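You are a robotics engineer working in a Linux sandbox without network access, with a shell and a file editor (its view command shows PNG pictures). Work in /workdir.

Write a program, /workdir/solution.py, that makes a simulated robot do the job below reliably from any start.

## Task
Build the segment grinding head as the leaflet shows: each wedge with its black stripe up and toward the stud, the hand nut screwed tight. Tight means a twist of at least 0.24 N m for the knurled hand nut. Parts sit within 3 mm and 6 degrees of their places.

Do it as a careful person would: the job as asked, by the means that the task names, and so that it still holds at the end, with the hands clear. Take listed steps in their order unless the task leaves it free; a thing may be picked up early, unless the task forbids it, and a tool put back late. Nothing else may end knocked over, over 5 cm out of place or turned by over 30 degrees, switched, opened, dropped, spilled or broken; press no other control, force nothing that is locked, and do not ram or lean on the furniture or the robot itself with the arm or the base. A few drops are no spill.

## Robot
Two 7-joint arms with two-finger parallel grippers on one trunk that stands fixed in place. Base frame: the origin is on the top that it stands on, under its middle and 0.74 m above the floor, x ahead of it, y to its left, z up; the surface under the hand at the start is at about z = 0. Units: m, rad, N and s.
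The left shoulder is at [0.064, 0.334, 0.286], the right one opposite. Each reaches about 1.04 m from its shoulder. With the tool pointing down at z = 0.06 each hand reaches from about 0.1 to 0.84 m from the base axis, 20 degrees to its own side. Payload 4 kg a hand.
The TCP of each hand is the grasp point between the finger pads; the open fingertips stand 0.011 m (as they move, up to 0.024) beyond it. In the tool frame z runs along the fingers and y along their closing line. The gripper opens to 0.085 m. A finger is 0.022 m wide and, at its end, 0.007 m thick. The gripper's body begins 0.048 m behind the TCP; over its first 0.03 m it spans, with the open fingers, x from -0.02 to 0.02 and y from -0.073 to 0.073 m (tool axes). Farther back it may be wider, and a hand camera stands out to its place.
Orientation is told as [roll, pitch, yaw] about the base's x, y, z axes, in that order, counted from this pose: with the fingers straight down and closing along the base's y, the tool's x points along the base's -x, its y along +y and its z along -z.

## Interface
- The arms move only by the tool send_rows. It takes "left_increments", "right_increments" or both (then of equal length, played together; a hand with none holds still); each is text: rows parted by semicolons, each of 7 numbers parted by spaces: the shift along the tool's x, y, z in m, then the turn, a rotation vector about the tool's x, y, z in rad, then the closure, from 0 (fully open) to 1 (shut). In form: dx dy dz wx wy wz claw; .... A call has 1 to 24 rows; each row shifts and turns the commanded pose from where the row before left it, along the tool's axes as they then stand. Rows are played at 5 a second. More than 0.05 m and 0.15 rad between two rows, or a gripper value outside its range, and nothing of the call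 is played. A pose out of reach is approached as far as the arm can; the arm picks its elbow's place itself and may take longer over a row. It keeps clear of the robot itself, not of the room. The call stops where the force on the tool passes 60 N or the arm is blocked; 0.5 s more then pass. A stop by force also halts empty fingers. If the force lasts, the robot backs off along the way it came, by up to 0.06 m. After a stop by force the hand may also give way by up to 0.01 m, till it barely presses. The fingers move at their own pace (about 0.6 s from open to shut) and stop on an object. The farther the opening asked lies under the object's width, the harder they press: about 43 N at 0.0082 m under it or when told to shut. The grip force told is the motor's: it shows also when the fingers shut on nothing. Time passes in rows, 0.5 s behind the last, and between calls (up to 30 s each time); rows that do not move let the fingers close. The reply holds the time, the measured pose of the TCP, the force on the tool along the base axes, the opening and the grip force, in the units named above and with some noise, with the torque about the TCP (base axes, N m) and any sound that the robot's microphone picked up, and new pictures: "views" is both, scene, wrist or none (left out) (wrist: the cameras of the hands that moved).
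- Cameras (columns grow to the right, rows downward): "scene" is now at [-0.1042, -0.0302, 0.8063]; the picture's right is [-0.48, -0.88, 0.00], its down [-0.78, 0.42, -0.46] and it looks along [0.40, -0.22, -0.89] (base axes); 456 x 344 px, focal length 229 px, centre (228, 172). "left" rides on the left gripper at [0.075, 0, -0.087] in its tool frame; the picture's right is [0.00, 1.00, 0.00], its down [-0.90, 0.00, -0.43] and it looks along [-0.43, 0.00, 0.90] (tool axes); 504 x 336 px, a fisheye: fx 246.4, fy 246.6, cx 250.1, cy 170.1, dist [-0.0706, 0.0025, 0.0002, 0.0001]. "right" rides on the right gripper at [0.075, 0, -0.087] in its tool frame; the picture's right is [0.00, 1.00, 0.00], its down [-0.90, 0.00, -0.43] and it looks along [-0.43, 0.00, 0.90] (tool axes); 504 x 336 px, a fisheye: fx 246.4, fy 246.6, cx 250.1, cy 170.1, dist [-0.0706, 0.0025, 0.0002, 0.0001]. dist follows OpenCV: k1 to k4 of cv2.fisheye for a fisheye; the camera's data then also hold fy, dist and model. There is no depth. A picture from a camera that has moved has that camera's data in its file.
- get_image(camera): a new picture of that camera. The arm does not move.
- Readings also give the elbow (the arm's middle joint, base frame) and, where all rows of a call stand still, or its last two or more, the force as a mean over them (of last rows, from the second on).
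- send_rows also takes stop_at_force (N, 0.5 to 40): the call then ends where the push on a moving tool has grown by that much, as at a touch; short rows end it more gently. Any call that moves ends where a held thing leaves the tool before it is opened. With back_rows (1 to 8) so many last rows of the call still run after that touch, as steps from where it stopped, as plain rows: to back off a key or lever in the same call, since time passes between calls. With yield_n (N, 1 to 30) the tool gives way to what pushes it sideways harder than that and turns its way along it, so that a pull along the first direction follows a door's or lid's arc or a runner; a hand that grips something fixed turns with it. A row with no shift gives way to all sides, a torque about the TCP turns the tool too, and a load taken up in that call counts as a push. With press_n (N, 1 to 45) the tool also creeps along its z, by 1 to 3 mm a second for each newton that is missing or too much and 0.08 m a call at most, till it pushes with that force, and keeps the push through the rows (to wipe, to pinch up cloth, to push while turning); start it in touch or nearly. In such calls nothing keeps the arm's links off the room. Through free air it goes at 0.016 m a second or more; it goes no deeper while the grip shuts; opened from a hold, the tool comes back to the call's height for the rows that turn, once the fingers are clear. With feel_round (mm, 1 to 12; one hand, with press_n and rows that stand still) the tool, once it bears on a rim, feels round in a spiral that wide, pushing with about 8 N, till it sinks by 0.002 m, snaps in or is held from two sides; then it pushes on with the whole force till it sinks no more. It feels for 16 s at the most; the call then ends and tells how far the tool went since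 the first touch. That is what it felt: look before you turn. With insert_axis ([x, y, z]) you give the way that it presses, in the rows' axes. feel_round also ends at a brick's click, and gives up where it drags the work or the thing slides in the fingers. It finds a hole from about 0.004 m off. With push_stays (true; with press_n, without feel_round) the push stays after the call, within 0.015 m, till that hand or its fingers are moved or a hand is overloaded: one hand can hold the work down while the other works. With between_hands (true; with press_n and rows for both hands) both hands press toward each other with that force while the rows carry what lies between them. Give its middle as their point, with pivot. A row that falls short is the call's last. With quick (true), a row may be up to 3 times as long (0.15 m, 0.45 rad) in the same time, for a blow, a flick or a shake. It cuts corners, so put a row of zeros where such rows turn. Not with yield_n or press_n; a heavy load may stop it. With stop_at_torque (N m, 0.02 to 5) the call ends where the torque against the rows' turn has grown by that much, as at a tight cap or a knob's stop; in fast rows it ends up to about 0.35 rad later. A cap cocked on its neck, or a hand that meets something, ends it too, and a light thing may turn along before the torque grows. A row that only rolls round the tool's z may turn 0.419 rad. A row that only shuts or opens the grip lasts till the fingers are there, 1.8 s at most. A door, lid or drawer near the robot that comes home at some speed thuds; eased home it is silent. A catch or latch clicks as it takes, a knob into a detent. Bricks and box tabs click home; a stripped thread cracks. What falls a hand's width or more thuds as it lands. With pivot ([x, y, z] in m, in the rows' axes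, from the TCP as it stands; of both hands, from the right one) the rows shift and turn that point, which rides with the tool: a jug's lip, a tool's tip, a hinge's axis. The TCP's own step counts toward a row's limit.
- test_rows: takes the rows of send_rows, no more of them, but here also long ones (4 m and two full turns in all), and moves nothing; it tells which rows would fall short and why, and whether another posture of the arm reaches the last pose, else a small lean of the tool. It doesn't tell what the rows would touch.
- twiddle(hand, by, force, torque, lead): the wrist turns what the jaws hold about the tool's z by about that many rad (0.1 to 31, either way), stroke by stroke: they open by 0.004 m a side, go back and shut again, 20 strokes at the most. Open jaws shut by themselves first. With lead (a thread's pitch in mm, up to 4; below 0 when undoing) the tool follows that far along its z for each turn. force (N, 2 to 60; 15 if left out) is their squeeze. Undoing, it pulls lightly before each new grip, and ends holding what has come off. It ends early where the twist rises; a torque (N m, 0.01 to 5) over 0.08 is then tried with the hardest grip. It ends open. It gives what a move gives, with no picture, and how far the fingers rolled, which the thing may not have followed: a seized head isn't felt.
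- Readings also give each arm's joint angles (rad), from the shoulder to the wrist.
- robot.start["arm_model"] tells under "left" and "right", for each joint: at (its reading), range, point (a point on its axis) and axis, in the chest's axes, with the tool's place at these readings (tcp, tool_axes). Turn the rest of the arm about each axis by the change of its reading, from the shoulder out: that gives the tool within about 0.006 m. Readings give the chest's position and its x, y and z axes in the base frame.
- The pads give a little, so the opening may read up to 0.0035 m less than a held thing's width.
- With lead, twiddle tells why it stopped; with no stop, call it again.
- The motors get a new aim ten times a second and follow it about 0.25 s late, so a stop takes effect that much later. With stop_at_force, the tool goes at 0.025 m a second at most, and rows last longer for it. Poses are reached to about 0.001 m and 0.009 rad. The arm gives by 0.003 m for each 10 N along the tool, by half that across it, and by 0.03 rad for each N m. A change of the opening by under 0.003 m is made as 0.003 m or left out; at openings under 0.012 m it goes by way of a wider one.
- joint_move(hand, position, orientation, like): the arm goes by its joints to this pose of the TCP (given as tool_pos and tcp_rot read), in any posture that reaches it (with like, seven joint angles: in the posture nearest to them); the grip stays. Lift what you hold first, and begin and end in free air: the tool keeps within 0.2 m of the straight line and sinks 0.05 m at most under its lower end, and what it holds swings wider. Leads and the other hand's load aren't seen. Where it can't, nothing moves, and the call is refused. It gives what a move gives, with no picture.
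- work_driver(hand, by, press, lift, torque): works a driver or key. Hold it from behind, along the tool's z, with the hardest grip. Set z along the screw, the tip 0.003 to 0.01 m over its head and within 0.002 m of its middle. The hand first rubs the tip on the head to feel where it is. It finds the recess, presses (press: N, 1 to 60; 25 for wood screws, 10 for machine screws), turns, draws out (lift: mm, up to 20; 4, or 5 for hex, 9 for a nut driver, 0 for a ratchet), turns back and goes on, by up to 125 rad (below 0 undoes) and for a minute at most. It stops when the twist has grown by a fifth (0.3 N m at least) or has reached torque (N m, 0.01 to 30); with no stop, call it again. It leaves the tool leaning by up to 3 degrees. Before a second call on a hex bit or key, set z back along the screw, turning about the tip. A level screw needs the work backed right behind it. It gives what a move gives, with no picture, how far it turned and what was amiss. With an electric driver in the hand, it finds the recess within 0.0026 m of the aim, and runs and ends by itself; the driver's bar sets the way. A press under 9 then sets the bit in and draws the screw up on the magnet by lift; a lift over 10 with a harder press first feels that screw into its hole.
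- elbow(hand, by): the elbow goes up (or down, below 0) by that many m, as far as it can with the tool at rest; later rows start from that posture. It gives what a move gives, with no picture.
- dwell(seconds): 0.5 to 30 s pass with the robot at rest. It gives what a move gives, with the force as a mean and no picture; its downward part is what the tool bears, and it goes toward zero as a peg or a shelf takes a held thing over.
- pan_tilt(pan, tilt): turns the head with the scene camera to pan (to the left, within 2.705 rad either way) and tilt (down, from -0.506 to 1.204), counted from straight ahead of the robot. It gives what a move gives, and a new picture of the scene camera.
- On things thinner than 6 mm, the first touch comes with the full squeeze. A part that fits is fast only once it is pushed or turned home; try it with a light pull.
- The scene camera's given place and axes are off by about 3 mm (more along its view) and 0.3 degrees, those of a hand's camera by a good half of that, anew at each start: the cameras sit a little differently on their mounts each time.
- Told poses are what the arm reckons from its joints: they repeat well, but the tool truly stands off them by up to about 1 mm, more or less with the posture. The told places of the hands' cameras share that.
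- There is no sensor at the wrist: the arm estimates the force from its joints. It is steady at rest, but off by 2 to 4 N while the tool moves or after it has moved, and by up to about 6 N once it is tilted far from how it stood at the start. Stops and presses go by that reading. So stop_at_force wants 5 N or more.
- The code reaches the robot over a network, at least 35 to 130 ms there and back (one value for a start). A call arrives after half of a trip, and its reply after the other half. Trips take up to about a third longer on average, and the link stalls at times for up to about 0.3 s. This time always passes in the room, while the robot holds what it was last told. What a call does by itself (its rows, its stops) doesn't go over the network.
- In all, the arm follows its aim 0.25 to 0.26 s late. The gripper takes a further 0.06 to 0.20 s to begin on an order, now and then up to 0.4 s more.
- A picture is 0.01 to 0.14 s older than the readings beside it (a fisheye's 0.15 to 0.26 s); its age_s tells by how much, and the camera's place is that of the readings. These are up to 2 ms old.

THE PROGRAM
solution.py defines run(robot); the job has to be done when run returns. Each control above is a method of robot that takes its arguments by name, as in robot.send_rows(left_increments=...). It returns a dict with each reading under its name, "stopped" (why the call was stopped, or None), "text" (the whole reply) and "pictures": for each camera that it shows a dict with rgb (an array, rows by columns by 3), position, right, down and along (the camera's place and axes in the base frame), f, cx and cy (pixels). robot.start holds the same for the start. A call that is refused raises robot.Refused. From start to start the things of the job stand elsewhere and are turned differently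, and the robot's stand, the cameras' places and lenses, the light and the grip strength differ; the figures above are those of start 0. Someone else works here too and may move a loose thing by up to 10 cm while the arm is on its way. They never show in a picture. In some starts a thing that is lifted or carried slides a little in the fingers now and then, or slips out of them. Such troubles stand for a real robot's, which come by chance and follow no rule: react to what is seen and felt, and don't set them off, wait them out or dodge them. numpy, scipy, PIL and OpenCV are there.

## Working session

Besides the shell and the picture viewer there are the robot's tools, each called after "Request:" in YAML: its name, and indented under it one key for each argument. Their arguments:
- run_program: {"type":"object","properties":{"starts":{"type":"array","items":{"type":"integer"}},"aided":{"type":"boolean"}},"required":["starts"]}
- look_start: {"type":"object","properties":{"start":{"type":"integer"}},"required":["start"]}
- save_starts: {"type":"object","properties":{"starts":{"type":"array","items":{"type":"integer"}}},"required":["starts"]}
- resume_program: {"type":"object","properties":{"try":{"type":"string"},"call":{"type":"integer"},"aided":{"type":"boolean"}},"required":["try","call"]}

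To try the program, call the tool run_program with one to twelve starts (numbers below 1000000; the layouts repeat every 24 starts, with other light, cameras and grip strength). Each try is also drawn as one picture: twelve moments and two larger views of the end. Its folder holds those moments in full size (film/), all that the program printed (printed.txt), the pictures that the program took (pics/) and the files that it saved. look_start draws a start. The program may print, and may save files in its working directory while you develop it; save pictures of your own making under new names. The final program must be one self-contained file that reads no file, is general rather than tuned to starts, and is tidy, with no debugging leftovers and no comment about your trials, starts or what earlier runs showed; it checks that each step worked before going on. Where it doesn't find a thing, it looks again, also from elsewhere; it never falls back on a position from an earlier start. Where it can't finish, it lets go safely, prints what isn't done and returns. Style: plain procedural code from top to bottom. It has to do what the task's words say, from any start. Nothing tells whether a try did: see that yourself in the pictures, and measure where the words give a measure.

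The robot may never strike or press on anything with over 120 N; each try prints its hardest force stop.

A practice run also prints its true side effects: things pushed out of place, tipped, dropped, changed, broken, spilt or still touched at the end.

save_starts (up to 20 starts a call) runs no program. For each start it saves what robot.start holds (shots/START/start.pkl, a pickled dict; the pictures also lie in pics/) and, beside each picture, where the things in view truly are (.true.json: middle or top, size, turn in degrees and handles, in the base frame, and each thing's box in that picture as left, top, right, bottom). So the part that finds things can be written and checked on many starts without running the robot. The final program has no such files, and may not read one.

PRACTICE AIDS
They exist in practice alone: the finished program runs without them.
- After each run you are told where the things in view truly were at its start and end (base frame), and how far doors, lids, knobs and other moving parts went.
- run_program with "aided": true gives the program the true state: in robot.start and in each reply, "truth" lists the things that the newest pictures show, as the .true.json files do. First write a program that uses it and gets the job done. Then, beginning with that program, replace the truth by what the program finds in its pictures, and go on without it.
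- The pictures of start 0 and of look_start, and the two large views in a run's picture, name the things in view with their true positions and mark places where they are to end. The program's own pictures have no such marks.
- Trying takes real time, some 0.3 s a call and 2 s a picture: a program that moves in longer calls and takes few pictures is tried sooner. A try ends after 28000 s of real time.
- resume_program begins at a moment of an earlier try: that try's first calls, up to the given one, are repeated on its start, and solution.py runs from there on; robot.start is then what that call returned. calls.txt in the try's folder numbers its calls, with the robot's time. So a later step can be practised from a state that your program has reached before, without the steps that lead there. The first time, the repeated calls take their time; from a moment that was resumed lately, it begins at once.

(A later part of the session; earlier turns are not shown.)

Request:
run_program:
  starts: [113,112,110,101,102,103,104,105,106,107,108,109]
  aided: false

```text
start 113: the program ran to its end; ended at 1693 s after 1008 calls; force stops 0; side effects: none; picture: runs/031_start113/film.png
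truly, at the start (base frame, m): grinding segment middle [0.092, 0.137, 0.009], turned 154.0 degrees; brass wedge middle [0.059, 0.063, 0.008], turned 5.0 degrees; grinding segment middle [0.117, 0.457, 0.043], turned -52.0 degrees; brass wedge middle [0.1, 0.257, 0.02], turned -23.0 degrees; grinding segment middle [0.372, 0.076, 0.043], turned 60.0 degrees; brass wedge middle [0.211, -0.242, 0.02], turned 154.0 degrees; grinding segment middle [0.15, 0.337, 0.043], turned -157.0 degrees; brass wedge middle [0.298, 0.275, 0.02], turned 113.0 degrees; grinding segment middle [0.24, 0.306, 0.043], turned 98.0 degrees; brass wedge middle [0.299, -0.142, 0.02], turned -67.0 degrees; grinding segment middle [0.267, 0.494, 0.043], turned 111.0 degrees; brass wedge middle [0.23, -0.113, 0.02], turned 96.0 degrees; drive pin middle [0.176, -0.059, 0.029], turned -180.0 degrees; drive pin middle [0.236, -0.058, 0.029], turned -180.0 degrees; nylon sleeve middle [0.352, -0.145, 0.007], turned 86.0 degrees; clamp disc middle [0.423, 0.543, 0.013], turned 49.0 degrees
truly, at the end (base frame, m): grinding segment middle [0.307, 0.139, 0.078], turned 149.0 degrees; brass wedge middle [0.199, 0.148, 0.05], turned -150.0 degrees; grinding segment middle [0.308, 0.21, 0.078], turned -150.0 degrees; grinding segment middle [0.183, 0.139, 0.078], turned 30.0 degrees; grinding segment middle [0.182, 0.211, 0.078], turned 150.0 degrees; grinding segment middle [0.245, 0.247, 0.078], turned 89.0 degrees; brass wedge middle [0.199, 0.202, 0.05], turned 150.0 degrees; grinding segment middle [0.245, 0.103, 0.078], turned 89.0 degrees; brass wedge middle [0.292, 0.202, 0.05], turned 30.0 degrees; drive pin middle [0.246, 0.207, 0.063], turned -134.0 degrees; drive pin middle [0.245,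 0.142, 0.063], turned -149.0 degrees; clamp disc middle [0.246, 0.175, 0.083], turned -91.0 degrees; knurled hand nut middle [0.245, 0.175, 0.106], turned 151.0 degrees
The grinding head is built and the nut is tight.

start 112: the program ran to its end; ended at 994 s after 630 calls; force stops 0; side effects: none; picture: runs/031_start112/film.png
truly, at the start (base frame, m): grinding segment middle [0.221, -0.364, 0.043], turned -166.0 degrees; brass wedge middle [0.199, -0.442, 0.02], turned 115.0 degrees; grinding segment middle [0.202, -0.495, 0.043], turned 98.0 degrees; brass wedge middle [0.273, -0.813, 0.02], turned -116.0 degrees; grinding segment middle [0.388, -0.346, 0.043], turned 98.0 degrees; brass wedge middle [0.338, -0.591, 0.02], turned 6.0 degrees; grinding segment middle [0.287, -0.167, 0.043], turned 9.0 degrees; brass wedge middle [0.163, -0.543, 0.02], turned 65.0 degrees; grinding segment middle [0.098, -0.41, 0.043], turned -61.0 degrees; brass wedge middle [0.455, -0.402, 0.008], turned -81.0 degrees; grinding segment middle [0.482, -0.373, 0.043], turned 14.0 degrees; brass wedge middle [0.405, -0.814, 0.02], turned 44.0 degrees; drive pin middle [0.274, -0.717, 0.029], turned -178.0 degrees; drive pin middle [0.334, -0.715, 0.029], turned -178.0 degrees; nylon sleeve middle [0.461, -0.529, 0.007], turned 79.0 degrees; clamp disc middle [0.399, -0.159, 0.013], turned 177.0 degrees
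truly, at the end (base frame, m): grinding segment middle [0.283, -0.512, 0.078], turned -150.0 degrees; brass wedge middle [0.299, -0.502, 0.05], turned -150.0 degrees; grinding segment middle [0.345, -0.547, 0.078], turned 90.0 degrees; grinding segment middle [0.283, -0.439, 0.078], turned -30.0 degrees; grinding segment middle [0.408, -0.511, 0.078], turned -30.0 degrees; grinding segment middle [0.345, -0.403, 0.078], turned -90.0 degrees; brass wedge middle [0.392, -0.502, 0.05], turned -30.0 degrees; grinding segment middle [0.408, -0.439, 0.078], turned 29.0 degrees; drive pin middle [0.346, -0.444, 0.063], turned -148.0 degrees; drive pin middle [0.345, -0.507, 0.063], turned -162.0 degrees; nylon sleeve middle [0.345, -0.475, 0.063], turned 71.0 degrees; clamp disc middle [0.346, -0.475, 0.083], turned 90.0 degrees; knurled hand nut middle [0.345, -0.475, 0.106], turned 158.0 degrees
The grinding head is built and the nut is tight.

start 110: the program ran to its end; ended at 1065 s after 715 calls; force stops 0; side effects: none; picture: runs/031_start110/film.png
truly, at the start (base frame, m): grinding segment middle [0.139, -0.261, 0.043], turned -130.0 degrees; brass wedge middle [0.131, -0.523, 0.02], turned 162.0 degrees; grinding segment middle [0.183, -0.399, 0.043], turned -49.0 degrees; brass wedge middle [0.402, -0.591, 0.005], turned 65.0 degrees; grinding segment middle [0.116, -0.418, 0.043], turned 87.0 degrees; brass wedge middle [0.205, -0.51, 0.02], turned 3.0 degrees; grinding segment middle [0.221, -0.456, 0.043], turned -94.0 degrees; brass wedge middle [0.259, -0.824, 0.02], turned -56.0 degrees; grinding segment middle [0.478, -0.404, 0.043], turned -29.0 degrees; brass wedge middle [0.338, -0.589, 0.02], turned 82.0 degrees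; grinding segment middle [0.325, -0.35, 0.043], turned -51.0 degrees; brass wedge middle [0.484, -0.491, 0.02], turned -62.0 degrees; drive pin middle [0.295, -0.707, 0.029], turned 171.0 degrees; drive pin middle [0.354, -0.716, 0.029], turned 171.0 degrees; nylon sleeve middle [0.234, -0.725, 0.007], turned -179.0 degrees; clamp disc middle [0.438, -0.089, 0.013], turned 153.0 degrees
truly, at the end (base frame, m): grinding segment middle [0.407, -0.439, 0.078], turned -150.0 degrees; brass wedge middle [0.298, -0.502, 0.05], turned -150.0 degrees; grinding segment middle [0.407, -0.511, 0.078], turned -31.0 degrees; brass wedge middle [0.391, -0.448, 0.05], turned 30.0 degrees; grinding segment middle [0.345, -0.547, 0.078], turned 90.0 degrees; brass wedge middle [0.344, -0.421, 0.05], turned 90.0 degrees; grinding segment middle [0.282, -0.44, 0.078], turned -29.0 degrees; brass wedge middle [0.391, -0.502, 0.05], turned -30.0 degrees; grinding segment middle [0.344, -0.403, 0.078], turned -90.0 degrees; brass wedge middle [0.297, -0.448, 0.05], turned 150.0 degrees; grinding segment middle [0.282, -0.511, 0.078], turned -150.0 degrees; brass wedge middle [0.345, -0.529, 0.05], turned -90.0 degrees; drive pin middle [0.345, -0.508, 0.063], turned 171.0 degrees; drive pin middle [0.345, -0.444, 0.063], turned -159.0 degrees; nylon sleeve middle [0.344, -0.475, 0.063], turned -129.0 degrees; clamp disc middle [0.345, -0.475, 0.083], turned 90.0 degrees
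The grinding head is built and the nut is tight.

start 101: the program ran to its end; ended at 1398 s after 806 calls; force stops 0; side effects: none; picture: runs/031_start101/film.png
truly, at the start (base frame, m): grinding segment middle [0.516, 0.277, 0.043], turned 40.0 degrees; brass wedge middle [0.237, 0.306, 0.02], turned -49.0 degrees; grinding segment middle [0.586, 0.366, 0.043], turned 148.0 degrees; brass wedge middle [0.124, 0.255, 0.02], turned 164.0 degrees; grinding segment middle [0.292, 0.395, 0.043], turned -97.0 degrees; brass wedge middle [0.461, 0.076, 0.02], turned 70.0 degrees; grinding segment middle [0.161, 0.349, 0.043], turned -122.0 degrees; brass wedge middle [0.063, -0.083, 0.02], turned -37.0 degrees; grinding segment middle [0.487, 0.185, 0.049], turned -45.0 degrees; brass wedge middle [0.279, -0.036, 0.02], turned 80.0 degrees; grinding segment middle [0.408, 0.008, 0.043], turned -31.0 degrees; brass wedge middle [0.009, -0.202, 0.02], turned 104.0 degrees; drive pin middle [0.106, -0.044, 0.029], turned 135.0 degrees; drive pin middle [0.148, -0.086, 0.029], turned 135.0 degrees; nylon sleeve middle [0.295, -0.112, 0.025], turned -107.0 degrees; clamp disc middle [0.637, 0.241, 0.013], turned -122.0 degrees
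truly, at the end (base frame, m): grinding segment middle [0.366, 0.073, 0.078], turned -16.0 degrees; grinding segment middle [0.316, 0.022, 0.078], turned 105.0 degrees; grinding segment middle [0.246, 0.04, 0.078], turned -135.0 degrees; brass wedge middle [0.244, 0.106, 0.05], turned 165.0 degrees; grinding segment middle [0.348, 0.142, 0.078], turned -134.0 degrees; grinding segment middle [0.278, 0.161, 0.078], turned -75.0 degrees; brass wedge middle [0.283, 0.144, 0.05], turned 105.0 degrees; grinding segment middle [0.227, 0.11, 0.078], turned -15.0 degrees; brass wedge middle [0.349, 0.078, 0.05], turned -14.0 degrees; drive pin middle [0.32, 0.114, 0.063], turned 164.0 degrees; drive pin middle [0.274, 0.069, 0.063], turned 135.0 degrees; clamp disc middle [0.298, 0.092, 0.083], turned -135.0 degrees; knurled hand nut middle [0.297, 0.092, 0.106], turned -65.0 degrees
The grinding head is built and the nut is tight.

start 102: the program ran to its end; ended at 841 s after 544 calls; force stops 0; side effects: none; picture: runs/031_start102/film.png
truly, at the start (base frame, m): grinding segment middle [0.334, 0.188, 0.043], turned 37.0 degrees; brass wedge middle [0.113, -0.216, 0.02], turned -112.0 degrees; grinding segment middle [0.262, 0.194, 0.043], turned 49.0 degrees; brass wedge middle [0.357, -0.231, 0.02], turned 3.0 degrees; grinding segment middle [0.284, 0.375, 0.043], turned 108.0 degrees; brass wedge middle [0.114, 0.026, 0.02], turned 37.0 degrees; grinding segment middle [0.009, 0.217, 0.043], turned -143.0 degrees; brass wedge middle [0.137, -0.31, 0.02], turned -64.0 degrees; grinding segment middle [0.383, 0.402, 0.043], turned 93.0 degrees; brass wedge middle [0.374, 0.106, 0.02], turned -53.0 degrees; grinding segment middle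 [0.083, 0.11, 0.043], turned -97.0 degrees; brass wedge middle [0.394, 0.177, 0.02], turned 29.0 degrees; drive pin middle [0.204, -0.162, 0.029], turned -175.0 degrees; drive pin middle [0.263, -0.157, 0.029], turned -175.0 degrees; nylon sleeve middle [0.081, -0.117, 0.007], turned -113.0 degrees; clamp disc middle [0.164, 0.455, 0.013], turned -160.0 degrees
truly, at the end (base frame, m): grinding segment middle [0.245, 0.147, 0.078], turned 91.0 degrees; grinding segment middle [0.183, 0.111, 0.078], turned -30.0 degrees; grinding segment middle [0.308, 0.111, 0.078], turned 30.0 degrees; grinding segment middle [0.183, 0.039, 0.078], turned -150.0 degrees; grinding segment middle [0.307, 0.038, 0.078], turned -30.0 degrees; grinding segment middle [0.246, 0.003, 0.078], turned -90.0 degrees; drive pin middle [0.245, 0.043, 0.063], turned -161.0 degrees; drive pin middle [0.245, 0.107, 0.063], turned -146.0 degrees; clamp disc middle [0.245, 0.075, 0.083], turned 90.0 degrees; knurled hand nut middle [0.245, 0.075, 0.106], turned -141.0 degrees; knurled arbor nut middle [0.165, 0.58, 0.022], turned 180.0 degrees
The grinding head is built and the nut is tight.

start 103: the program ran to its end; ended at 828 s after 541 calls; force stops 0; side effects: none; picture: runs/031_start103/film.png
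truly, at the start (base frame, m): grinding segment middle [0.332, -0.362, 0.043], turned 25.0 degrees; brass wedge middle [0.089, -0.512, 0.02], turned 173.0 degrees; grinding segment middle [0.435, -0.459, 0.043], turned -102.0 degrees; brass wedge middle [0.107, -0.811, 0.02], turned -60.0 degrees; grinding segment middle [0.171, -0.41, 0.043], turned -35.0 degrees; brass wedge middle [0.383, -0.792, 0.02], turned 89.0 degrees; grinding segment middle [0.139, -0.311, 0.043], turned -148.0 degrees; brass wedge middle [0.294, -0.818, 0.02], turned -155.0 degrees; grinding segment middle [0.276, -0.343, 0.043], turned -38.0 degrees; brass wedge middle [0.136, -0.611, 0.02], turned 62.0 degrees; grinding segment middle [0.487, -0.209, 0.043], turned 16.0 degrees; brass wedge middle [0.228, -0.571, 0.02], turned -67.0 degrees; drive pin middle [0.244, -0.697, 0.029], turned 178.0 degrees; drive pin middle [0.304, -0.699, 0.029], turned 178.0 degrees; nylon sleeve middle [0.133, -0.728, 0.007], turned -131.0 degrees; clamp disc middle [0.214, -0.109, 0.013], turned -173.0 degrees
truly, at the end (base frame, m): grinding segment middle [0.295, -0.404, 0.078], turned 90.0 degrees; brass wedge middle [0.248, -0.502, 0.05], turned -150.0 degrees; grinding segment middle [0.294, -0.547, 0.078], turned -90.0 degrees; grinding segment middle [0.232, -0.512, 0.078], turned 30.0 degrees; brass wedge middle [0.294, -0.421, 0.05], turned 90.0 degrees; grinding segment middle [0.357, -0.439, 0.078], turned -151.0 degrees; brass wedge middle [0.295, -0.529, 0.05], turned -89.0 degrees; grinding segment middle [0.233, -0.44, 0.078], turned 150.0 degrees; brass wedge middle [0.248, -0.448, 0.05], turned 150.0 degrees; grinding segment middle [0.357, -0.512, 0.078], turned -30.0 degrees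; brass wedge middle [0.341, -0.503, 0.05], turned -30.0 degrees; drive pin middle [0.294, -0.507, 0.063], turned -138.0 degrees; drive pin middle [0.295, -0.444, 0.063], turned -137.0 degrees; nylon sleeve middle [0.295, -0.476, 0.063], turned -90.0 degrees; clamp disc middle [0.295, -0.476, 0.083], turned 90.0 degrees; knurled hand nut middle [0.295, -0.475, 0.106], turned 80.0 degrees
The grinding head is built and the nut is tight.

start 104: the program ran to its end; ended at 1038 s after 671 calls; force stops 0; side effects: none; picture: runs/031_start104/film.png
truly, at the start (base frame, m): grinding segment middle [0.214, -0.484, 0.043], turned -162.0 degrees; brass wedge middle [0.112, -0.719, 0.02], turned 76.0 degrees; grinding segment middle [0.321, -0.298, 0.009], turned -32.0 degrees; brass wedge middle [0.464, -0.766, 0.02], turned -34.0 degrees; grinding segment middle [0.195, -0.281, 0.043], turned -152.0 degrees; brass wedge middle [0.125, -0.629, 0.02], turned 27.0 degrees; grinding segment middle [0.418, -0.026, 0.043], turned -153.0 degrees; brass wedge middle [0.293, -0.76, 0.02], turned -174.0 degrees; grinding segment middle [0.205, -0.396, 0.043], turned 155.0 degrees; brass wedge middle [0.205, -0.573, 0.02], turned -145.0 degrees; grinding segment middle [0.473, -0.304, 0.043], turned 61.0 degrees; brass wedge middle [0.488, -0.516, 0.02], turned 29.0 degrees; drive pin middle [0.309, -0.672, 0.029], turned -179.0 degrees; drive pin middle [0.369, -0.671, 0.029], turned -179.0 degrees; nylon sleeve middle [0.493, -0.453, 0.007], turned -17.0 degrees; clamp disc middle [0.245, -0.083, 0.013], turned -5.0 degrees
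truly, at the end (base frame, m): grinding segment middle [0.282, -0.461, 0.078], turned -151.0 degrees; grinding segment middle [0.345, -0.497, 0.078], turned -90.0 degrees; brass wedge middle [0.298, -0.398, 0.05], turned 150.0 degrees; grinding segment middle [0.407, -0.389, 0.078], turned -150.0 degrees; brass wedge middle [0.392, -0.452, 0.05], turned -30.0 degrees; grinding segment middle [0.408, -0.461, 0.078], turned 151.0 degrees; brass wedge middle [0.345, -0.479, 0.05], turned -90.0 degrees; grinding segment middle [0.283, -0.389, 0.078], turned 149.0 degrees; brass wedge middle [0.298, -0.452, 0.05], turned -150.0 degrees; grinding segment middle [0.345, -0.353, 0.078], turned 90.0 degrees; brass wedge middle [0.345, -0.371, 0.05], turned 90.0 degrees; drive pin middle [0.345, -0.458, 0.063], turned -149.0 degrees; drive pin middle [0.345, -0.393, 0.063], turned -149.0 degrees; nylon sleeve middle [0.345, -0.425, 0.063], turned 0.0 degrees; clamp disc middle [0.345, -0.425, 0.083], turned -90.0 degrees; knurled hand nut middle [0.345, -0.425, 0.106], turned -152.0 degrees
The grinding head is built and the nut is tight.

start 105: the program ran to its end; ended at 824 s after 534 calls; force stops 0; side effects: none; picture: runs/031_start105/film.png
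truly, at the start (base frame, m): grinding segment middle [0.508, -0.162, 0.043], turned 100.0 degrees; brass wedge middle [0.193, -0.241, 0.02], turned -125.0 degrees; grinding segment middle [0.138, -0.447, 0.009], turned 64.0 degrees; brass wedge middle [0.132, -0.667, 0.02], turned 40.0 degrees; grinding segment middle [0.213, -0.391, 0.009], turned -133.0 degrees; brass wedge middle [0.196, -0.674, 0.02], turned -133.0 degrees; grinding segment middle [0.429, -0.287, 0.043], turned 89.0 degrees; brass wedge middle [0.478, -0.518, 0.02], turned 75.0 degrees; grinding segment middle [0.294, -0.148, 0.043], turned -78.0 degrees; brass wedge middle [0.539, -0.681, 0.02], turned 72.0 degrees; grinding segment middle [0.483, -0.399, 0.043], turned 45.0 degrees; brass wedge middle [0.389, -0.75, 0.02], turned -60.0 degrees; drive pin middle [0.246, -0.648, 0.029], turned -180.0 degrees; drive pin middle [0.306, -0.648, 0.029], turned -180.0 degrees; nylon sleeve middle [0.463, -0.331, 0.007], turned -163.0 degrees; clamp disc middle [0.45, -0.043, 0.013], turned -133.0 degrees
truly, at the end (base frame, m): 
The grinding head is built and the nut is tight.

start 106: the program ran to its end; ended at 790 s after 509 calls; force stops 0; side effects: none; picture: runs/031_start106/film.png
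truly, at the start (base frame, m): grinding segment middle [0.348, -0.196, 0.043], turned -87.0 degrees; brass wedge middle [0.312, -0.773, 0.02], turned 85.0 degrees; grinding segment middle [0.056, -0.452, 0.043], turned -85.0 degrees; brass wedge middle [0.041, -0.584, 0.02], turned -173.0 degrees; grinding segment middle [0.32, -0.152, 0.043], turned -97.0 degrees; brass wedge middle [0.077, -0.642, 0.02], turned -108.0 degrees; grinding segment middle [0.372, -0.455, 0.043], turned -161.0 degrees; brass wedge middle [0.012, -0.813, 0.02], turned 126.0 degrees; grinding segment middle [0.314, -0.361, 0.043], turned 152.0 degrees; brass wedge middle [0.12, -0.548, 0.02], turned -132.0 degrees; grinding segment middle [0.379, -0.565, 0.043], turned -109.0 degrees; brass wedge middle [0.143, -0.746, 0.02], turned 95.0 degrees; drive pin middle [0.172, -0.693, 0.029], turned 179.0 degrees; drive pin middle [0.232, -0.694, 0.029], turned 179.0 degrees; nylon sleeve middle [0.254, -0.782, 0.007], turned 12.0 degrees; clamp disc middle [0.194, -0.115, 0.013], turned -22.0 degrees
truly, at the end (base frame, m): grinding segment middle [0.245, -0.547, 0.078], turned -90.0 degrees; brass wedge middle [0.291, -0.503, 0.05], turned -30.0 degrees; grinding segment middle [0.245, -0.403, 0.078], turned -90.0 degrees; brass wedge middle [0.198, -0.449, 0.05], turned 150.0 degrees; grinding segment middle [0.307, -0.511, 0.078], turned 150.0 degrees; grinding segment middle [0.183, -0.439, 0.078], turned 150.0 degrees; grinding segment middle [0.182, -0.512, 0.078], turned 30.0 degrees; grinding segment middle [0.308, -0.439, 0.078], turned -150.0 degrees; drive pin middle [0.245, -0.443, 0.063], turned -136.0 degrees; drive pin middle [0.244, -0.508, 0.063], turned -135.0 degrees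; clamp disc middle [0.244, -0.476, 0.083], turned -90.0 degrees; knurled hand nut middle [0.245, -0.475, 0.106], turned 46.0 degrees
The grinding head is built and the nut is tight.

start 107: the program ran to its end; ended at 862 s after 557 calls; force stops 0; side effects: none; picture: runs/031_start107/film.png
truly, at the start (base frame, m): grinding segment middle [0.179, -0.096, 0.043], turned 36.0 degrees; brass wedge middle [0.475, -0.463, 0.02], turned -142.0 degrees; grinding segment middle [0.465, -0.258, 0.043], turned 79.0 degrees; brass wedge middle [0.207, -0.359, 0.02], turned -76.0 degrees; grinding segment middle [0.484, -0.392, 0.043], turned -37.0 degrees; brass wedge middle [0.383, -0.724, 0.02], turned 35.0 degrees; grinding segment middle [0.162, -0.22, 0.043], turned 6.0 degrees; brass wedge middle [0.37, -0.665, 0.02], turned -48.0 degrees; grinding segment middle [0.232, -0.305, 0.043], turned -151.0 degrees; brass wedge middle [0.44, -0.699, 0.02], turned 180.0 degrees; grinding segment middle [0.569, -0.113, 0.043], turned 42.0 degrees; brass wedge middle [0.301, -0.67, 0.02], turned 99.0 degrees; drive pin middle [0.275, -0.602, 0.029], turned -180.0 degrees; drive pin middle [0.335, -0.602, 0.029], turned -180.0 degrees; nylon sleeve middle [0.456, -0.329, 0.007], turned -175.0 degrees; clamp disc middle [0.422, 0.01, 0.013], turned -133.0 degrees
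truly, at the end (base frame, m): grinding segment middle [0.345, -0.447, 0.078], turned -90.0 degrees; brass wedge middle [0.298, -0.401, 0.05], turned -150.0 degrees; grinding segment middle [0.345, -0.303, 0.078], turned 90.0 degrees; brass wedge middle [0.391, -0.402, 0.05], turned -30.0 degrees; grinding segment middle [0.282, -0.411, 0.078], turned 30.0 degrees; brass wedge middle [0.392, -0.348, 0.05], turned 30.0 degrees; grinding segment middle [0.407, -0.412, 0.078], turned -30.0 degrees; brass wedge middle [0.346, -0.321, 0.05], turned 90.0 degrees; grinding segment middle [0.282, -0.339, 0.078], turned 150.0 degrees; brass wedge middle [0.345, -0.429, 0.05], turned -90.0 degrees; grinding segment middle [0.407, -0.339, 0.078], turned 30.0 degrees; brass wedge middle [0.298, -0.348, 0.05], turned 150.0 degrees; drive pin middle [0.345, -0.407, 0.063], turned -150.0 degrees; drive pin middle [0.345, -0.343, 0.063], turned -120.0 degrees; nylon sleeve middle [0.345, -0.375, 0.063], turned 176.0 degrees; clamp disc middle [0.345, -0.375, 0.083], turned 90.0 degrees
The grinding head is built and the nut is tight.

start 108: the program ran to its end; ended at 873 s after 542 calls; force stops 0; side effects: none; picture: runs/031_start108/film.png
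truly, at the start (base frame, m): grinding segment middle [0.155, -0.199, 0.043], turned -118.0 degrees; brass wedge middle [0.167, -0.446, 0.02], turned -167.0 degrees; grinding segment middle [0.194, -0.344, 0.043], turned -79.0 degrees; brass wedge middle [0.167, -0.689, 0.02], turned -163.0 degrees; grinding segment middle [0.408, -0.117, 0.043], turned 13.0 degrees; brass wedge middle [0.281, -0.541, 0.023], turned -159.0 degrees; grinding segment middle [0.171, -0.282, 0.043], turned -160.0 degrees; brass wedge middle [0.364, -0.716, 0.02], turned -5.0 degrees; grinding segment middle [0.467, -0.319, 0.043], turned -42.0 degrees; brass wedge middle [0.22, -0.498, 0.02], turned -148.0 degrees; grinding segment middle [0.365, -0.3, 0.043], turned -29.0 degrees; brass wedge middle [0.127, -0.53, 0.02], turned -26.0 degrees; drive pin middle [0.285, -0.653, 0.029], turned -179.0 degrees; drive pin middle [0.345, -0.652, 0.029], turned -179.0 degrees; nylon sleeve middle [0.486, -0.692, 0.007], turned 134.0 degrees; clamp disc middle [0.218, -0.082, 0.013], turned -81.0 degrees
truly, at the end (base frame, m): grinding segment middle [0.407, -0.39, 0.078], turned -150.0 degrees; brass wedge middle [0.298, -0.452, 0.05], turned -150.0 degrees; grinding segment middle [0.345, -0.353, 0.078], turned -90.0 degrees; grinding segment middle [0.345, -0.497, 0.078], turned -90.0 degrees; brass wedge middle [0.392, -0.452, 0.05], turned -29.0 degrees; grinding segment middle [0.407, -0.461, 0.078], turned 149.0 degrees; brass wedge middle [0.392, -0.398, 0.05], turned 30.0 degrees; grinding segment middle [0.283, -0.461, 0.078], turned -149.0 degrees; brass wedge middle [0.298, -0.398, 0.05], turned 150.0 degrees; grinding segment middle [0.282, -0.39, 0.078], turned -30.0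 degrees; drive pin middle [0.345, -0.458, 0.063], turned -149.0 degrees; drive pin middle [0.345, -0.393, 0.063], turned -180.0 degrees; nylon sleeve middle [0.345, -0.426, 0.063], turned 143.0 degrees; clamp disc middle [0.345, -0.425, 0.083], turned -90.0 degrees; knurled hand nut middle [0.345, -0.425, 0.106], turned -162.0 degrees
The grinding head is built and the nut is tight.

start 109: the program ran to its end; ended at 1025 s after 562 calls; force stops 0; side effects: none; picture: runs/031_start109/film.png
truly, at the start (base frame, m): grinding segment middle [0.514, -0.193, 0.043], turned 32.0 degrees; brass wedge middle [0.345, -0.353, 0.02], turned -158.0 degrees; grinding segment middle [0.123, -0.484, 0.043], turned 39.0 degrees; brass wedge middle [0.448, -0.639, 0.02], turned -158.0 degrees; grinding segment middle [0.18, -0.569, 0.043], turned 89.0 degrees; brass wedge middle [0.179, -0.486, 0.02], turned 143.0 degrees; grinding segment middle [0.19, -0.368, 0.043], turned -48.0 degrees; brass wedge middle [0.115, -0.653, 0.02], turned 72.0 degrees; grinding segment middle [0.267, -0.176, 0.043], turned 109.0 degrees; brass wedge middle [0.269, -0.877, 0.02], turned 173.0 degrees; grinding segment middle [0.429, -0.473, 0.043], turned 169.0 degrees; brass wedge middle [0.372, -0.799, 0.02], turned -159.0 degrees; drive pin middle [0.225, -0.702, 0.029], turned -180.0 degrees; drive pin middle [0.285, -0.702, 0.029], turned -180.0 degrees; nylon sleeve middle [0.237, -0.741, 0.007], turned -126.0 degrees; clamp disc middle [0.09, -0.204, 0.013], turned -94.0 degrees
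truly, at the end (base frame, m): grinding segment middle [0.357, -0.511, 0.078], turned -30.0 degrees; brass wedge middle [0.248, -0.448, 0.05], turned 150.0 degrees; grinding segment middle [0.295, -0.547, 0.078], turned 90.0 degrees; brass wedge middle [0.248, -0.502, 0.05], turned -150.0 degrees; grinding segment middle [0.295, -0.403, 0.078], turned 90.0 degrees; brass wedge middle [0.341, -0.502, 0.05], turned -30.0 degrees; grinding segment middle [0.233, -0.439, 0.078], turned -30.0 degrees; brass wedge middle [0.296, -0.421, 0.05], turned 90.0 degrees; grinding segment middle [0.357, -0.44, 0.078], turned 30.0 degrees; grinding segment middle [0.233, -0.511, 0.078], turned -150.0 degrees; brass wedge middle [0.294, -0.529, 0.05], turned -90.0 degrees; drive pin middle [0.294, -0.508, 0.063], turned -150.0 degrees; drive pin middle [0.295, -0.443, 0.063], turned -135.0 degrees; nylon sleeve middle [0.294, -0.475, 0.063], turned -97.0 degrees; clamp disc middle [0.296, -0.475, 0.083], turned 89.0 degrees; knurled hand nut middle [0.295, -0.475, 0.106], turned 42.0 degrees
The grinding head is built and the nut is tight.
```

```bash
cd /workdir; ls runs/031_start105 runs/031_start105/film; cat lg.sh; cat runs/031_start105/printed.txt | tail -5
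```

```text
runs/031_start105:
calls.txt
film
film.png
log.txt
pics
printed.txt
rec.pkl
solution.py

runs/031_start105/film:
00_0s.png
01_27s.png
02_84s.png
03_107s.png
04_135s.png
05_170s.png
06_237s.png
07_297s.png
08_369s.png
09_455s.png
10_660s.png
11_824s.png
#!/bin/bash
# unusual events of runs
for r in "$@"; do for d in runs/$r*/; do echo "== $d"; grep -aE "stock|SOUND|survey|FAILED|NOT|NO PLAN|SLID|FORGET|FELT|identify|pins|PUSH|TABLE|DROP|REFUSED|Error|Traceback|Not done|stop:|tighten F|SIT" $d/log.txt | grep -av "it sank and bears again, or is held from two sides; the comm\|stop: twiddle\|by examine\|FELT.* 1[01]\.[0-9 ]*\]\|stock {}" | sed 's/ stopped in row.*//; s/  */ /g; s/ #[0-9]*\]/]/; s/up \[-*0\. -*0\. 1\.\]//; s/TRUE off/T/; s/), (.*//' | tail -n +2 | awk '{k=$0; sub(/cost [0-9.]*/,"",k); sub(/ w [0-9]* tilt.*/,"",k)} !s[k]++' | cut -c1-${W:-110} | head -${N:-22}; done; done
The grinding head is built and the nut is tight.
```

View /workdir/runs/031_start105/film.png

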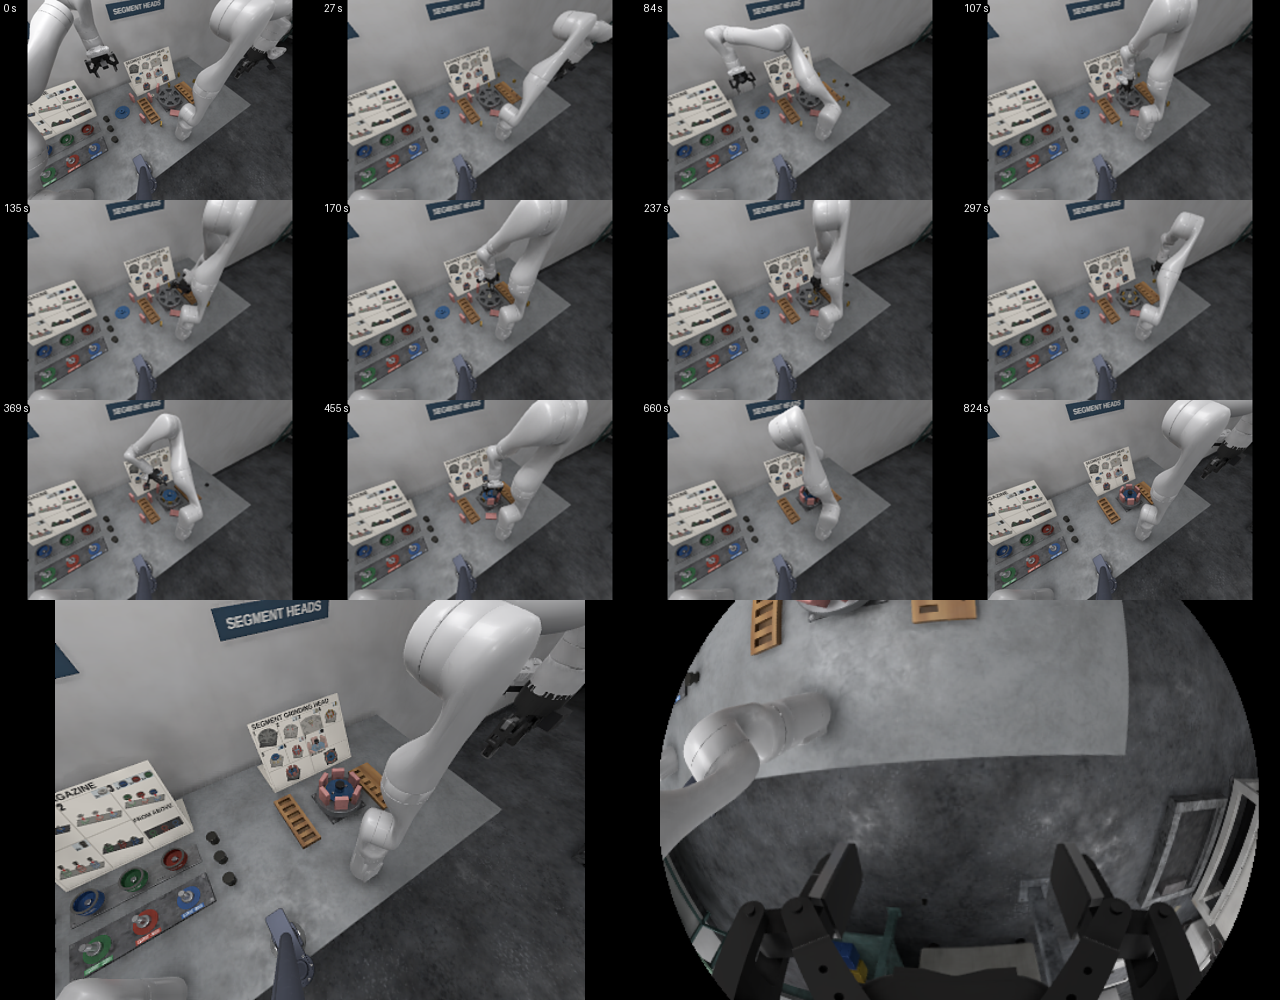

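```bash
cd /workdir; N=30 ./lg.sh 031
```

```text
== runs/031_start101/
[ 113.9] stock {'segment': (0, 1), 'sleeve': (0, 1)} ['left', 'right']
[ 216.7] FELT [ 0.35 -0.99 6.53] None
[ 252.9] identify sleeve 3 0.65 [ 141.7 -145.4 23.9]  
[ 404.3] stop: send_rows
[ 405.8] FORGET wedge by note [ -39. -288. 149.]
[ 407.9] TAKE FAILED 0.0299 0.0
[ 421.0] identify wedge 3 0.47 [ -73. -284.2 7.9] up [-0.97 0.25 -0. ] 
[ 421.0] identify wedge 3 0.47 [ -73. -284.3 7.9] up [-0.97 0.25 -0. ] 
[ 421.0] identify wedge 3 0.44 [ -74. -284. 5.5] up [ 0.96 -0.25 0.12] 
[ 437.1] identify wedge 3 0.47 [ -74.5 -283.8 4.3] up [-0.96 0.25 0.15] 
[ 458.8] identify wedge 5 0.45 [ -74.4 -284.3 4.2] up [-0.96 0.26 0.14] 
[ 506.7] plan wedge left TABLE cost 12.7 [ -74.4 -284.3 4.2] up [-0.96 0.26 0.14] w 30 tilt 8
[ 579.4] DELIVER FAILED held
[ 592.6] DROP GENTLY
[ 655.9] identify wedge 3 0.50 [ -2.8 -360.2 5.4] up [-0.71 -0.69 0.12] 
[ 671.7] identify wedge 5 0.63 [ -3. -360.2 5.4] up [-0.71 -0.7 0.12] 
[ 682.0] REFUSED joint_move it found no way there; nothing moved
[ 682.0] CLOSE IN FAILED
[ 693.4] REFUSED joint_move it found no way there; nothing moved
[ 693.4] CLOSE IN FAILED
[ 693.4] plan wedge right TABLE cost 13.0 [ -3. -360.2 5.4] up [-0.71 -0.7 0.12] w 30 tilt 38
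[ 757.7] SLID [-3.7 0. 2. ] 0.23 
[ 867.7] identify segment 3 0.49 [ 67.7 200.4 47.4]  
[1051.1] FELT [-3.62 -0.43 18.87] None
[1054.4] SLID [-1.6 0. -2. ] -2.75 
[1064.1] FELT [-2.15 -0.88 1.67]
[1079.8] plan nut right TABLE cost 8.1 [-229.1 -99.4 10. ]  w 36 tilt 15
[1137.7] CLOSE IN FAILED
[1164.6] identify nut 3 0.65 [ 0.5 -341.1 10. ]  
== runs/031_start102/
[ 103.7] stock {'segment rack': (0, 1)} ['left', 'right']
[ 338.1] plan wedge right TABLE cost 10.9 [-107.7 -386.6 20. ] up [ 0. -0. 1.] w 30 tilt 60
[ 342.0] REFUSED joint_move it found no way there; nothing moved
[ 342.0] CLOSE IN FAILED
[ 342.0] plan wedge left TABLE cost 12.1 [-107.7 -386.6 20. ] up [ 0. -0. 1.] w 14 tilt 30
== runs/031_start103/
[ 59.4] stock {'disc': (0, 1)} ['right']
[ 143.8] FELT [ 1.77 1.42 -0.29]
[ 310.6] plan wedge right TABLE cost 10.2 [-66.9 -95.7 20. ] up [ 0. -0. 1.] w 14 tilt 3
[ 384.7] identify disc 3 0.46 [-80. 366.8 12.8]  
== runs/031_start104/
[ 221.8] stop: send_rows
[ 223.2] FORGET wedge by note [-219. -203. 178.]
[ 225.2] TAKE FAILED 0.03 0.0
[ 235.8] identify wedge 3 0.57 [-243.2 -163.8 15. ] up [-0.46 0.89 -0. ] 
[ 251.4] identify wedge 3 0.49 [-243.3 -163.9 14.9] up [-0.45 0.89 0. ] 
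[ 268.1] identify wedge 5 0.62 [-243.4 -163.8 14.9] up [-0.45 0.89 -0. ] 
[ 342.4] plan wedge right TABLE cost 19.9 [-243.4 -163.8 14.9] up [-0.45 0.89 -0. ] w 40 tilt 0
[ 370.9] plan wedge right TABLE cost 11.8 [-140.1 -340.4 15. ] up [ 0. 1. -0.] w 14 tilt 30
[ 392.3] REFUSED joint_move it found no way there; nothing moved
[ 496.1] plan segment right TABLE cost 7.7 [-149.5 143.9 42.5]  w 50 tilt 30
[ 532.2] plan segment right PUSH cost 10.1 [-23.7 126.6 9. ] up [-0.97 -0.24 0. ] w 0 tilt 14
[ 584.6] identify segment 3 0.58 [-137.1 110.4 8.9] up [0.91 0.41 0. ] 
[ 652.4] SLID [-0.6 -0. 3.6] -0.92 
[ 679.5] SLID [1.3 0. 6.4] -0.46 
[ 762.4] plan nut right TABLE cost 7.5 [-216.6 -88. 10. ]  w 36 tilt 15
== runs/031_start105/
[ 361.3] plan segment right PUSH cost 8.4 [-131.9 34.5 9. ] up [ 0.69 0.73 -0. ] w 0 tilt 26
[ 395.0] identify segment 3 0.58 [-136. 78.8 8.9] up [-0.58 -0.82 -0. ] 
== runs/031_start106/
[ 523.0] SLID [-0.1 0. 1.5] 2.06 
[ 524.9] SLID [-2. 0. 1.1] -1.83 
== runs/031_start107/
[ 133.5] plan sleeve right PUSH cost 5.4 [110.7 46.2 6.5] up [ 0. -0. 1.] w 0 tilt 0
[ 169.7] identify sleeve 3 0.67 [126.6 46.1 6.5] up [ 0. -0. 1.] 
[ 472.1] FELT [ 0.14 -1.44 0.46] None
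[ 590.0] plan nut right TABLE cost 9.3 [-197.8 18.5 10. ]  w 36 tilt 45
[ 593.4] REFUSED joint_move it found no way there; nothing moved
[ 593.4] CLOSE IN FAILED
[ 593.4] plan nut right TABLE cost 9.8 [-197.8 18.5 10. ]  w 36 tilt 45
== runs/031_start108/
[ 67.8] stock {'wedge': (0, 1)} ['right']
[ 202.8] identify wedge 3 0.50 [ -63.8 -116.6 21.9] up [ 0.43 -0.75 0.51] 
[ 330.8] plan wedge right TABLE cost 11.9 [ -63.8 -116.6 21.9] up [ 0.43 -0.75 0.51] w 14 tilt 47
[ 516.4] FELT [ 1.44 0.3 -1.15] None
== runs/031_start109/
[ 314.4] plan segment right TABLE cost 7.8 [-172.1 -9.3 42.5]  w 18 tilt 15
[ 345.1] plan wedge right TABLE cost 11.1 [-116. -10.3 20. ]  w 14 tilt 15
[ 415.7] TAKE FAILED 0.0 0.0469
[ 429.3] identify disc 3 0.58 [-165.6 307.5 13. ]  
[ 633.1] SLID [-0.7 0. 3.2] 1.83 
== runs/031_start110/
[ 65.8] stock {'wedge': (0, 2)} ['right']
[ 202.4] identify wedge 3 0.40 [ 57.2 -116.5 5.4] up [-0.42 -0.9 0.12] 
[ 215.6] identify wedge 5 0.54 [ 57.5 -116.6 5.3] up [-0.41 -0.9 0.12] 
[ 228.2] identify wedge 3 0.55 [139.4 -16.6 19.9] up [ 0. -0. 1.] 
[ 241.8] SLID [-0.1 0. 3.1] -1.38 
[ 332.3] plan wedge right TABLE cost 8.7 [ 57.5 -116.6 5.3] up [-0.41 -0.9 0.12] w 30 tilt 23
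[ 382.4] plan wedge right TABLE cost 10.4 [-139.9 -35.4 20. ]  w 14 tilt 15
[ 419.6] stop: send_rows
[ 420.9] FORGET wedge by note [-180. -180. 148.]
[ 423.0] TAKE FAILED 0.03 0.0
[ 435.5] identify wedge 3 0.45 [-209.9 -184.5 7.9] up [-0.99 0.16 0. ] 
[ 435.5] identify wedge 3 0.45 [-210.5 -184.4 5.5] up [ 0.98 -0.16 0.12] 
[ 435.5] identify wedge 3 0.48 [-210.6 -184.3 5.4] up [-0.98 0.17 0.12] 
[ 451.1] identify wedge 3 0.40 [-210.5 -185.2 5.4] up [-0.98 0.16 0.12] 
[ 466.2] identify wedge 5 0.52 [-210.7 -185. 5.3] up [-0.98 0.16 0.12] 
[ 466.2] plan wedge right TABLE cost 8.6 [-210.7 -185. 5.3] up [-0.98 0.16 0.12] w 30 tilt 23
[ 476.2] stop: send_rows
[ 478.1] FORGET wedge by note [-195. -230. 158.]
[ 493.8] identify wedge 3 0.56 [-131.2 -105. 5.4] up [0.01 0.99 0.12] 
[ 514.5] identify wedge 3 0.55 [-131.4 -104.6 5.4] up [0.02 0.99 0.12] 
[ 527.1] identify wedge 5 0.58 [-131.4 -104.6 5.3] up [0.02 0.99 0.12] 
[ 527.1] plan wedge right TABLE cost 10.0 [-131.4 -104.6 5.3] up [0.02 0.99 0.12] w 30 tilt 8
[ 547.9] stop: send_rows
[ 549.3] FORGET wedge by note [-195. -195. 78.]
[ 565.7] identify wedge 3 0.54 [-175.5 -189.5 20. ]  
[ 565.7] identify wedge 3 0.55 [-175.5 -189.5 20. ]  
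[ 581.0] SLID [ 0.5 -0. 6.9] 1.83 
[ 614.9] SLID [0.5 0. 2.9] 0.46 
== runs/031_start112/
[ 67.9] stock {'wedge': (0, 2)} ['right']
[ 133.3] FELT [-1.56 0.63 -0.81]
[ 226.2] identify wedge 3 0.53 [110.8 73. 7.9] up [ 0.96 0.28 -0. ] 
[ 254.2] identify wedge 5 0.54 [110.9 73. 7.9] up [0.96 0.28 0. ] 
[ 274.2] identify wedge 3 0.45 [-146. 33.8 20. ]  
[ 351.6] plan wedge right TABLE cost 9.7 [ -6.9 -116.6 20. ]  w 14 tilt 3
[ 405.2] plan wedge right TABLE cost 12.9 [110.9 73. 7.9] up [0.96 0.28 0. ] w 30 tilt 0
[ 426.9] plan wedge right TABLE cost 9.1 [-200. -300.8 7.9] up [ 0.71 -0.71 -0. ] w 30 tilt 30
[ 481.6] plan segment right TABLE cost 6.8 [-143.1 -18.4 42.5] up [ 0. 0. -1.] w 50 tilt 15
[ 783.7] FELT [-1.64 0.63 9.1 ]
== runs/031_start113/
[ 117.4] stock {'wedge': (0, 2)} ['left', 'right']
[ 275.5] identify wedge 3 0.39 [-188.8 -112.8 5.4] up [-0.99 -0.08 0.12] 
[ 289.0] identify wedge 5 0.36 [-187.7 -112.7 7.9] up [-1. -0.08 -0. ] 
[ 327.8] identify wedge 3 0.43 [51.7 99.5 20. ]  
[ 438.9] plan wedge left TABLE cost 10.9 [51.7 99.5 20. ]  w 14 tilt 15
[ 492.8] plan wedge left TABLE cost 14.0 [-187.7 -112.7 7.9] up [-1. -0.08 -0. ] w 30 tilt 15
[ 517.7] plan wedge left TABLE cost 9.3 [ 120.6 -359.3 7.9] up [-0.7 -0.71 0. ] w 30 tilt 30
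[ 558.4] stop: send_rows
[ 559.8] FORGET wedge by note [-182. -319. 172.]
[ 562.1] TAKE FAILED 0.03 0.0
[ 580.1] identify wedge 3 0.49 [-189.8 -269.7 7.9] up [-0.07 1. -0. ] 
[ 580.1] identify wedge 3 0.48 [-189.8 -269.7 7.9] up [-0.07 1. -0. ] 
[ 580.1] identify wedge 3 0.50 [-190. -269.8 8. ] up [-0.08 1. -0.01] 
[ 610.7] identify wedge 3 0.47 [-189.2 -269.3 7.9] up [-0.08 1. 0. ] 
[ 632.9] identify wedge 5 0.55 [-189.1 -269.5 8. ] up [-0.08 1. 0. ] 
[ 632.9] plan wedge left TABLE cost 13.6 [-189.1 -269.5 8. ] up [-0.08 1. 0. ] w 30 tilt 15
[ 653.1] SLID [-0.4 0. 2.4] 5.04 
[ 663.5] plan wedge left TABLE cost 9.3 [ 120.6 -359.8 7.9] up [-1. -0. -0.] w 30 tilt 30
[ 719.8] plan wedge right PUSH cost 18.0 [-146.6 79.6 20. ] up [ 0. -0. 1.] w 0 tilt 40
[ 813.2] identify wedge 2 0.41 [-120.8 77.7 20. ] up [ 0. -0. 1.] 
[ 818.6] REFUSED joint_move it found no way there; nothing moved
[ 818.6] CLOSE IN FAILED
[ 818.6] plan wedge left TABLE cost 12.6 [-120.8 77.7 20. ] up [ 0. -0. 1.] w 14 tilt 30
[ 987.9] FELT [ 1.89 -0.96 -0.65]
[ 999.8] stop: send_rows
[1001.2] FORGET segment by note [127. -98. 201.]
[1003.4] TAKE FAILED 0.0501 0.0
[1019.4] identify segment 3 0.56 [122.8 -99.7 42.5]  
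[1079.6] FELT [ 0.2 2.79 -0.26]
[1123.9] FELT [ 2.03 0.48 -0.35]
```

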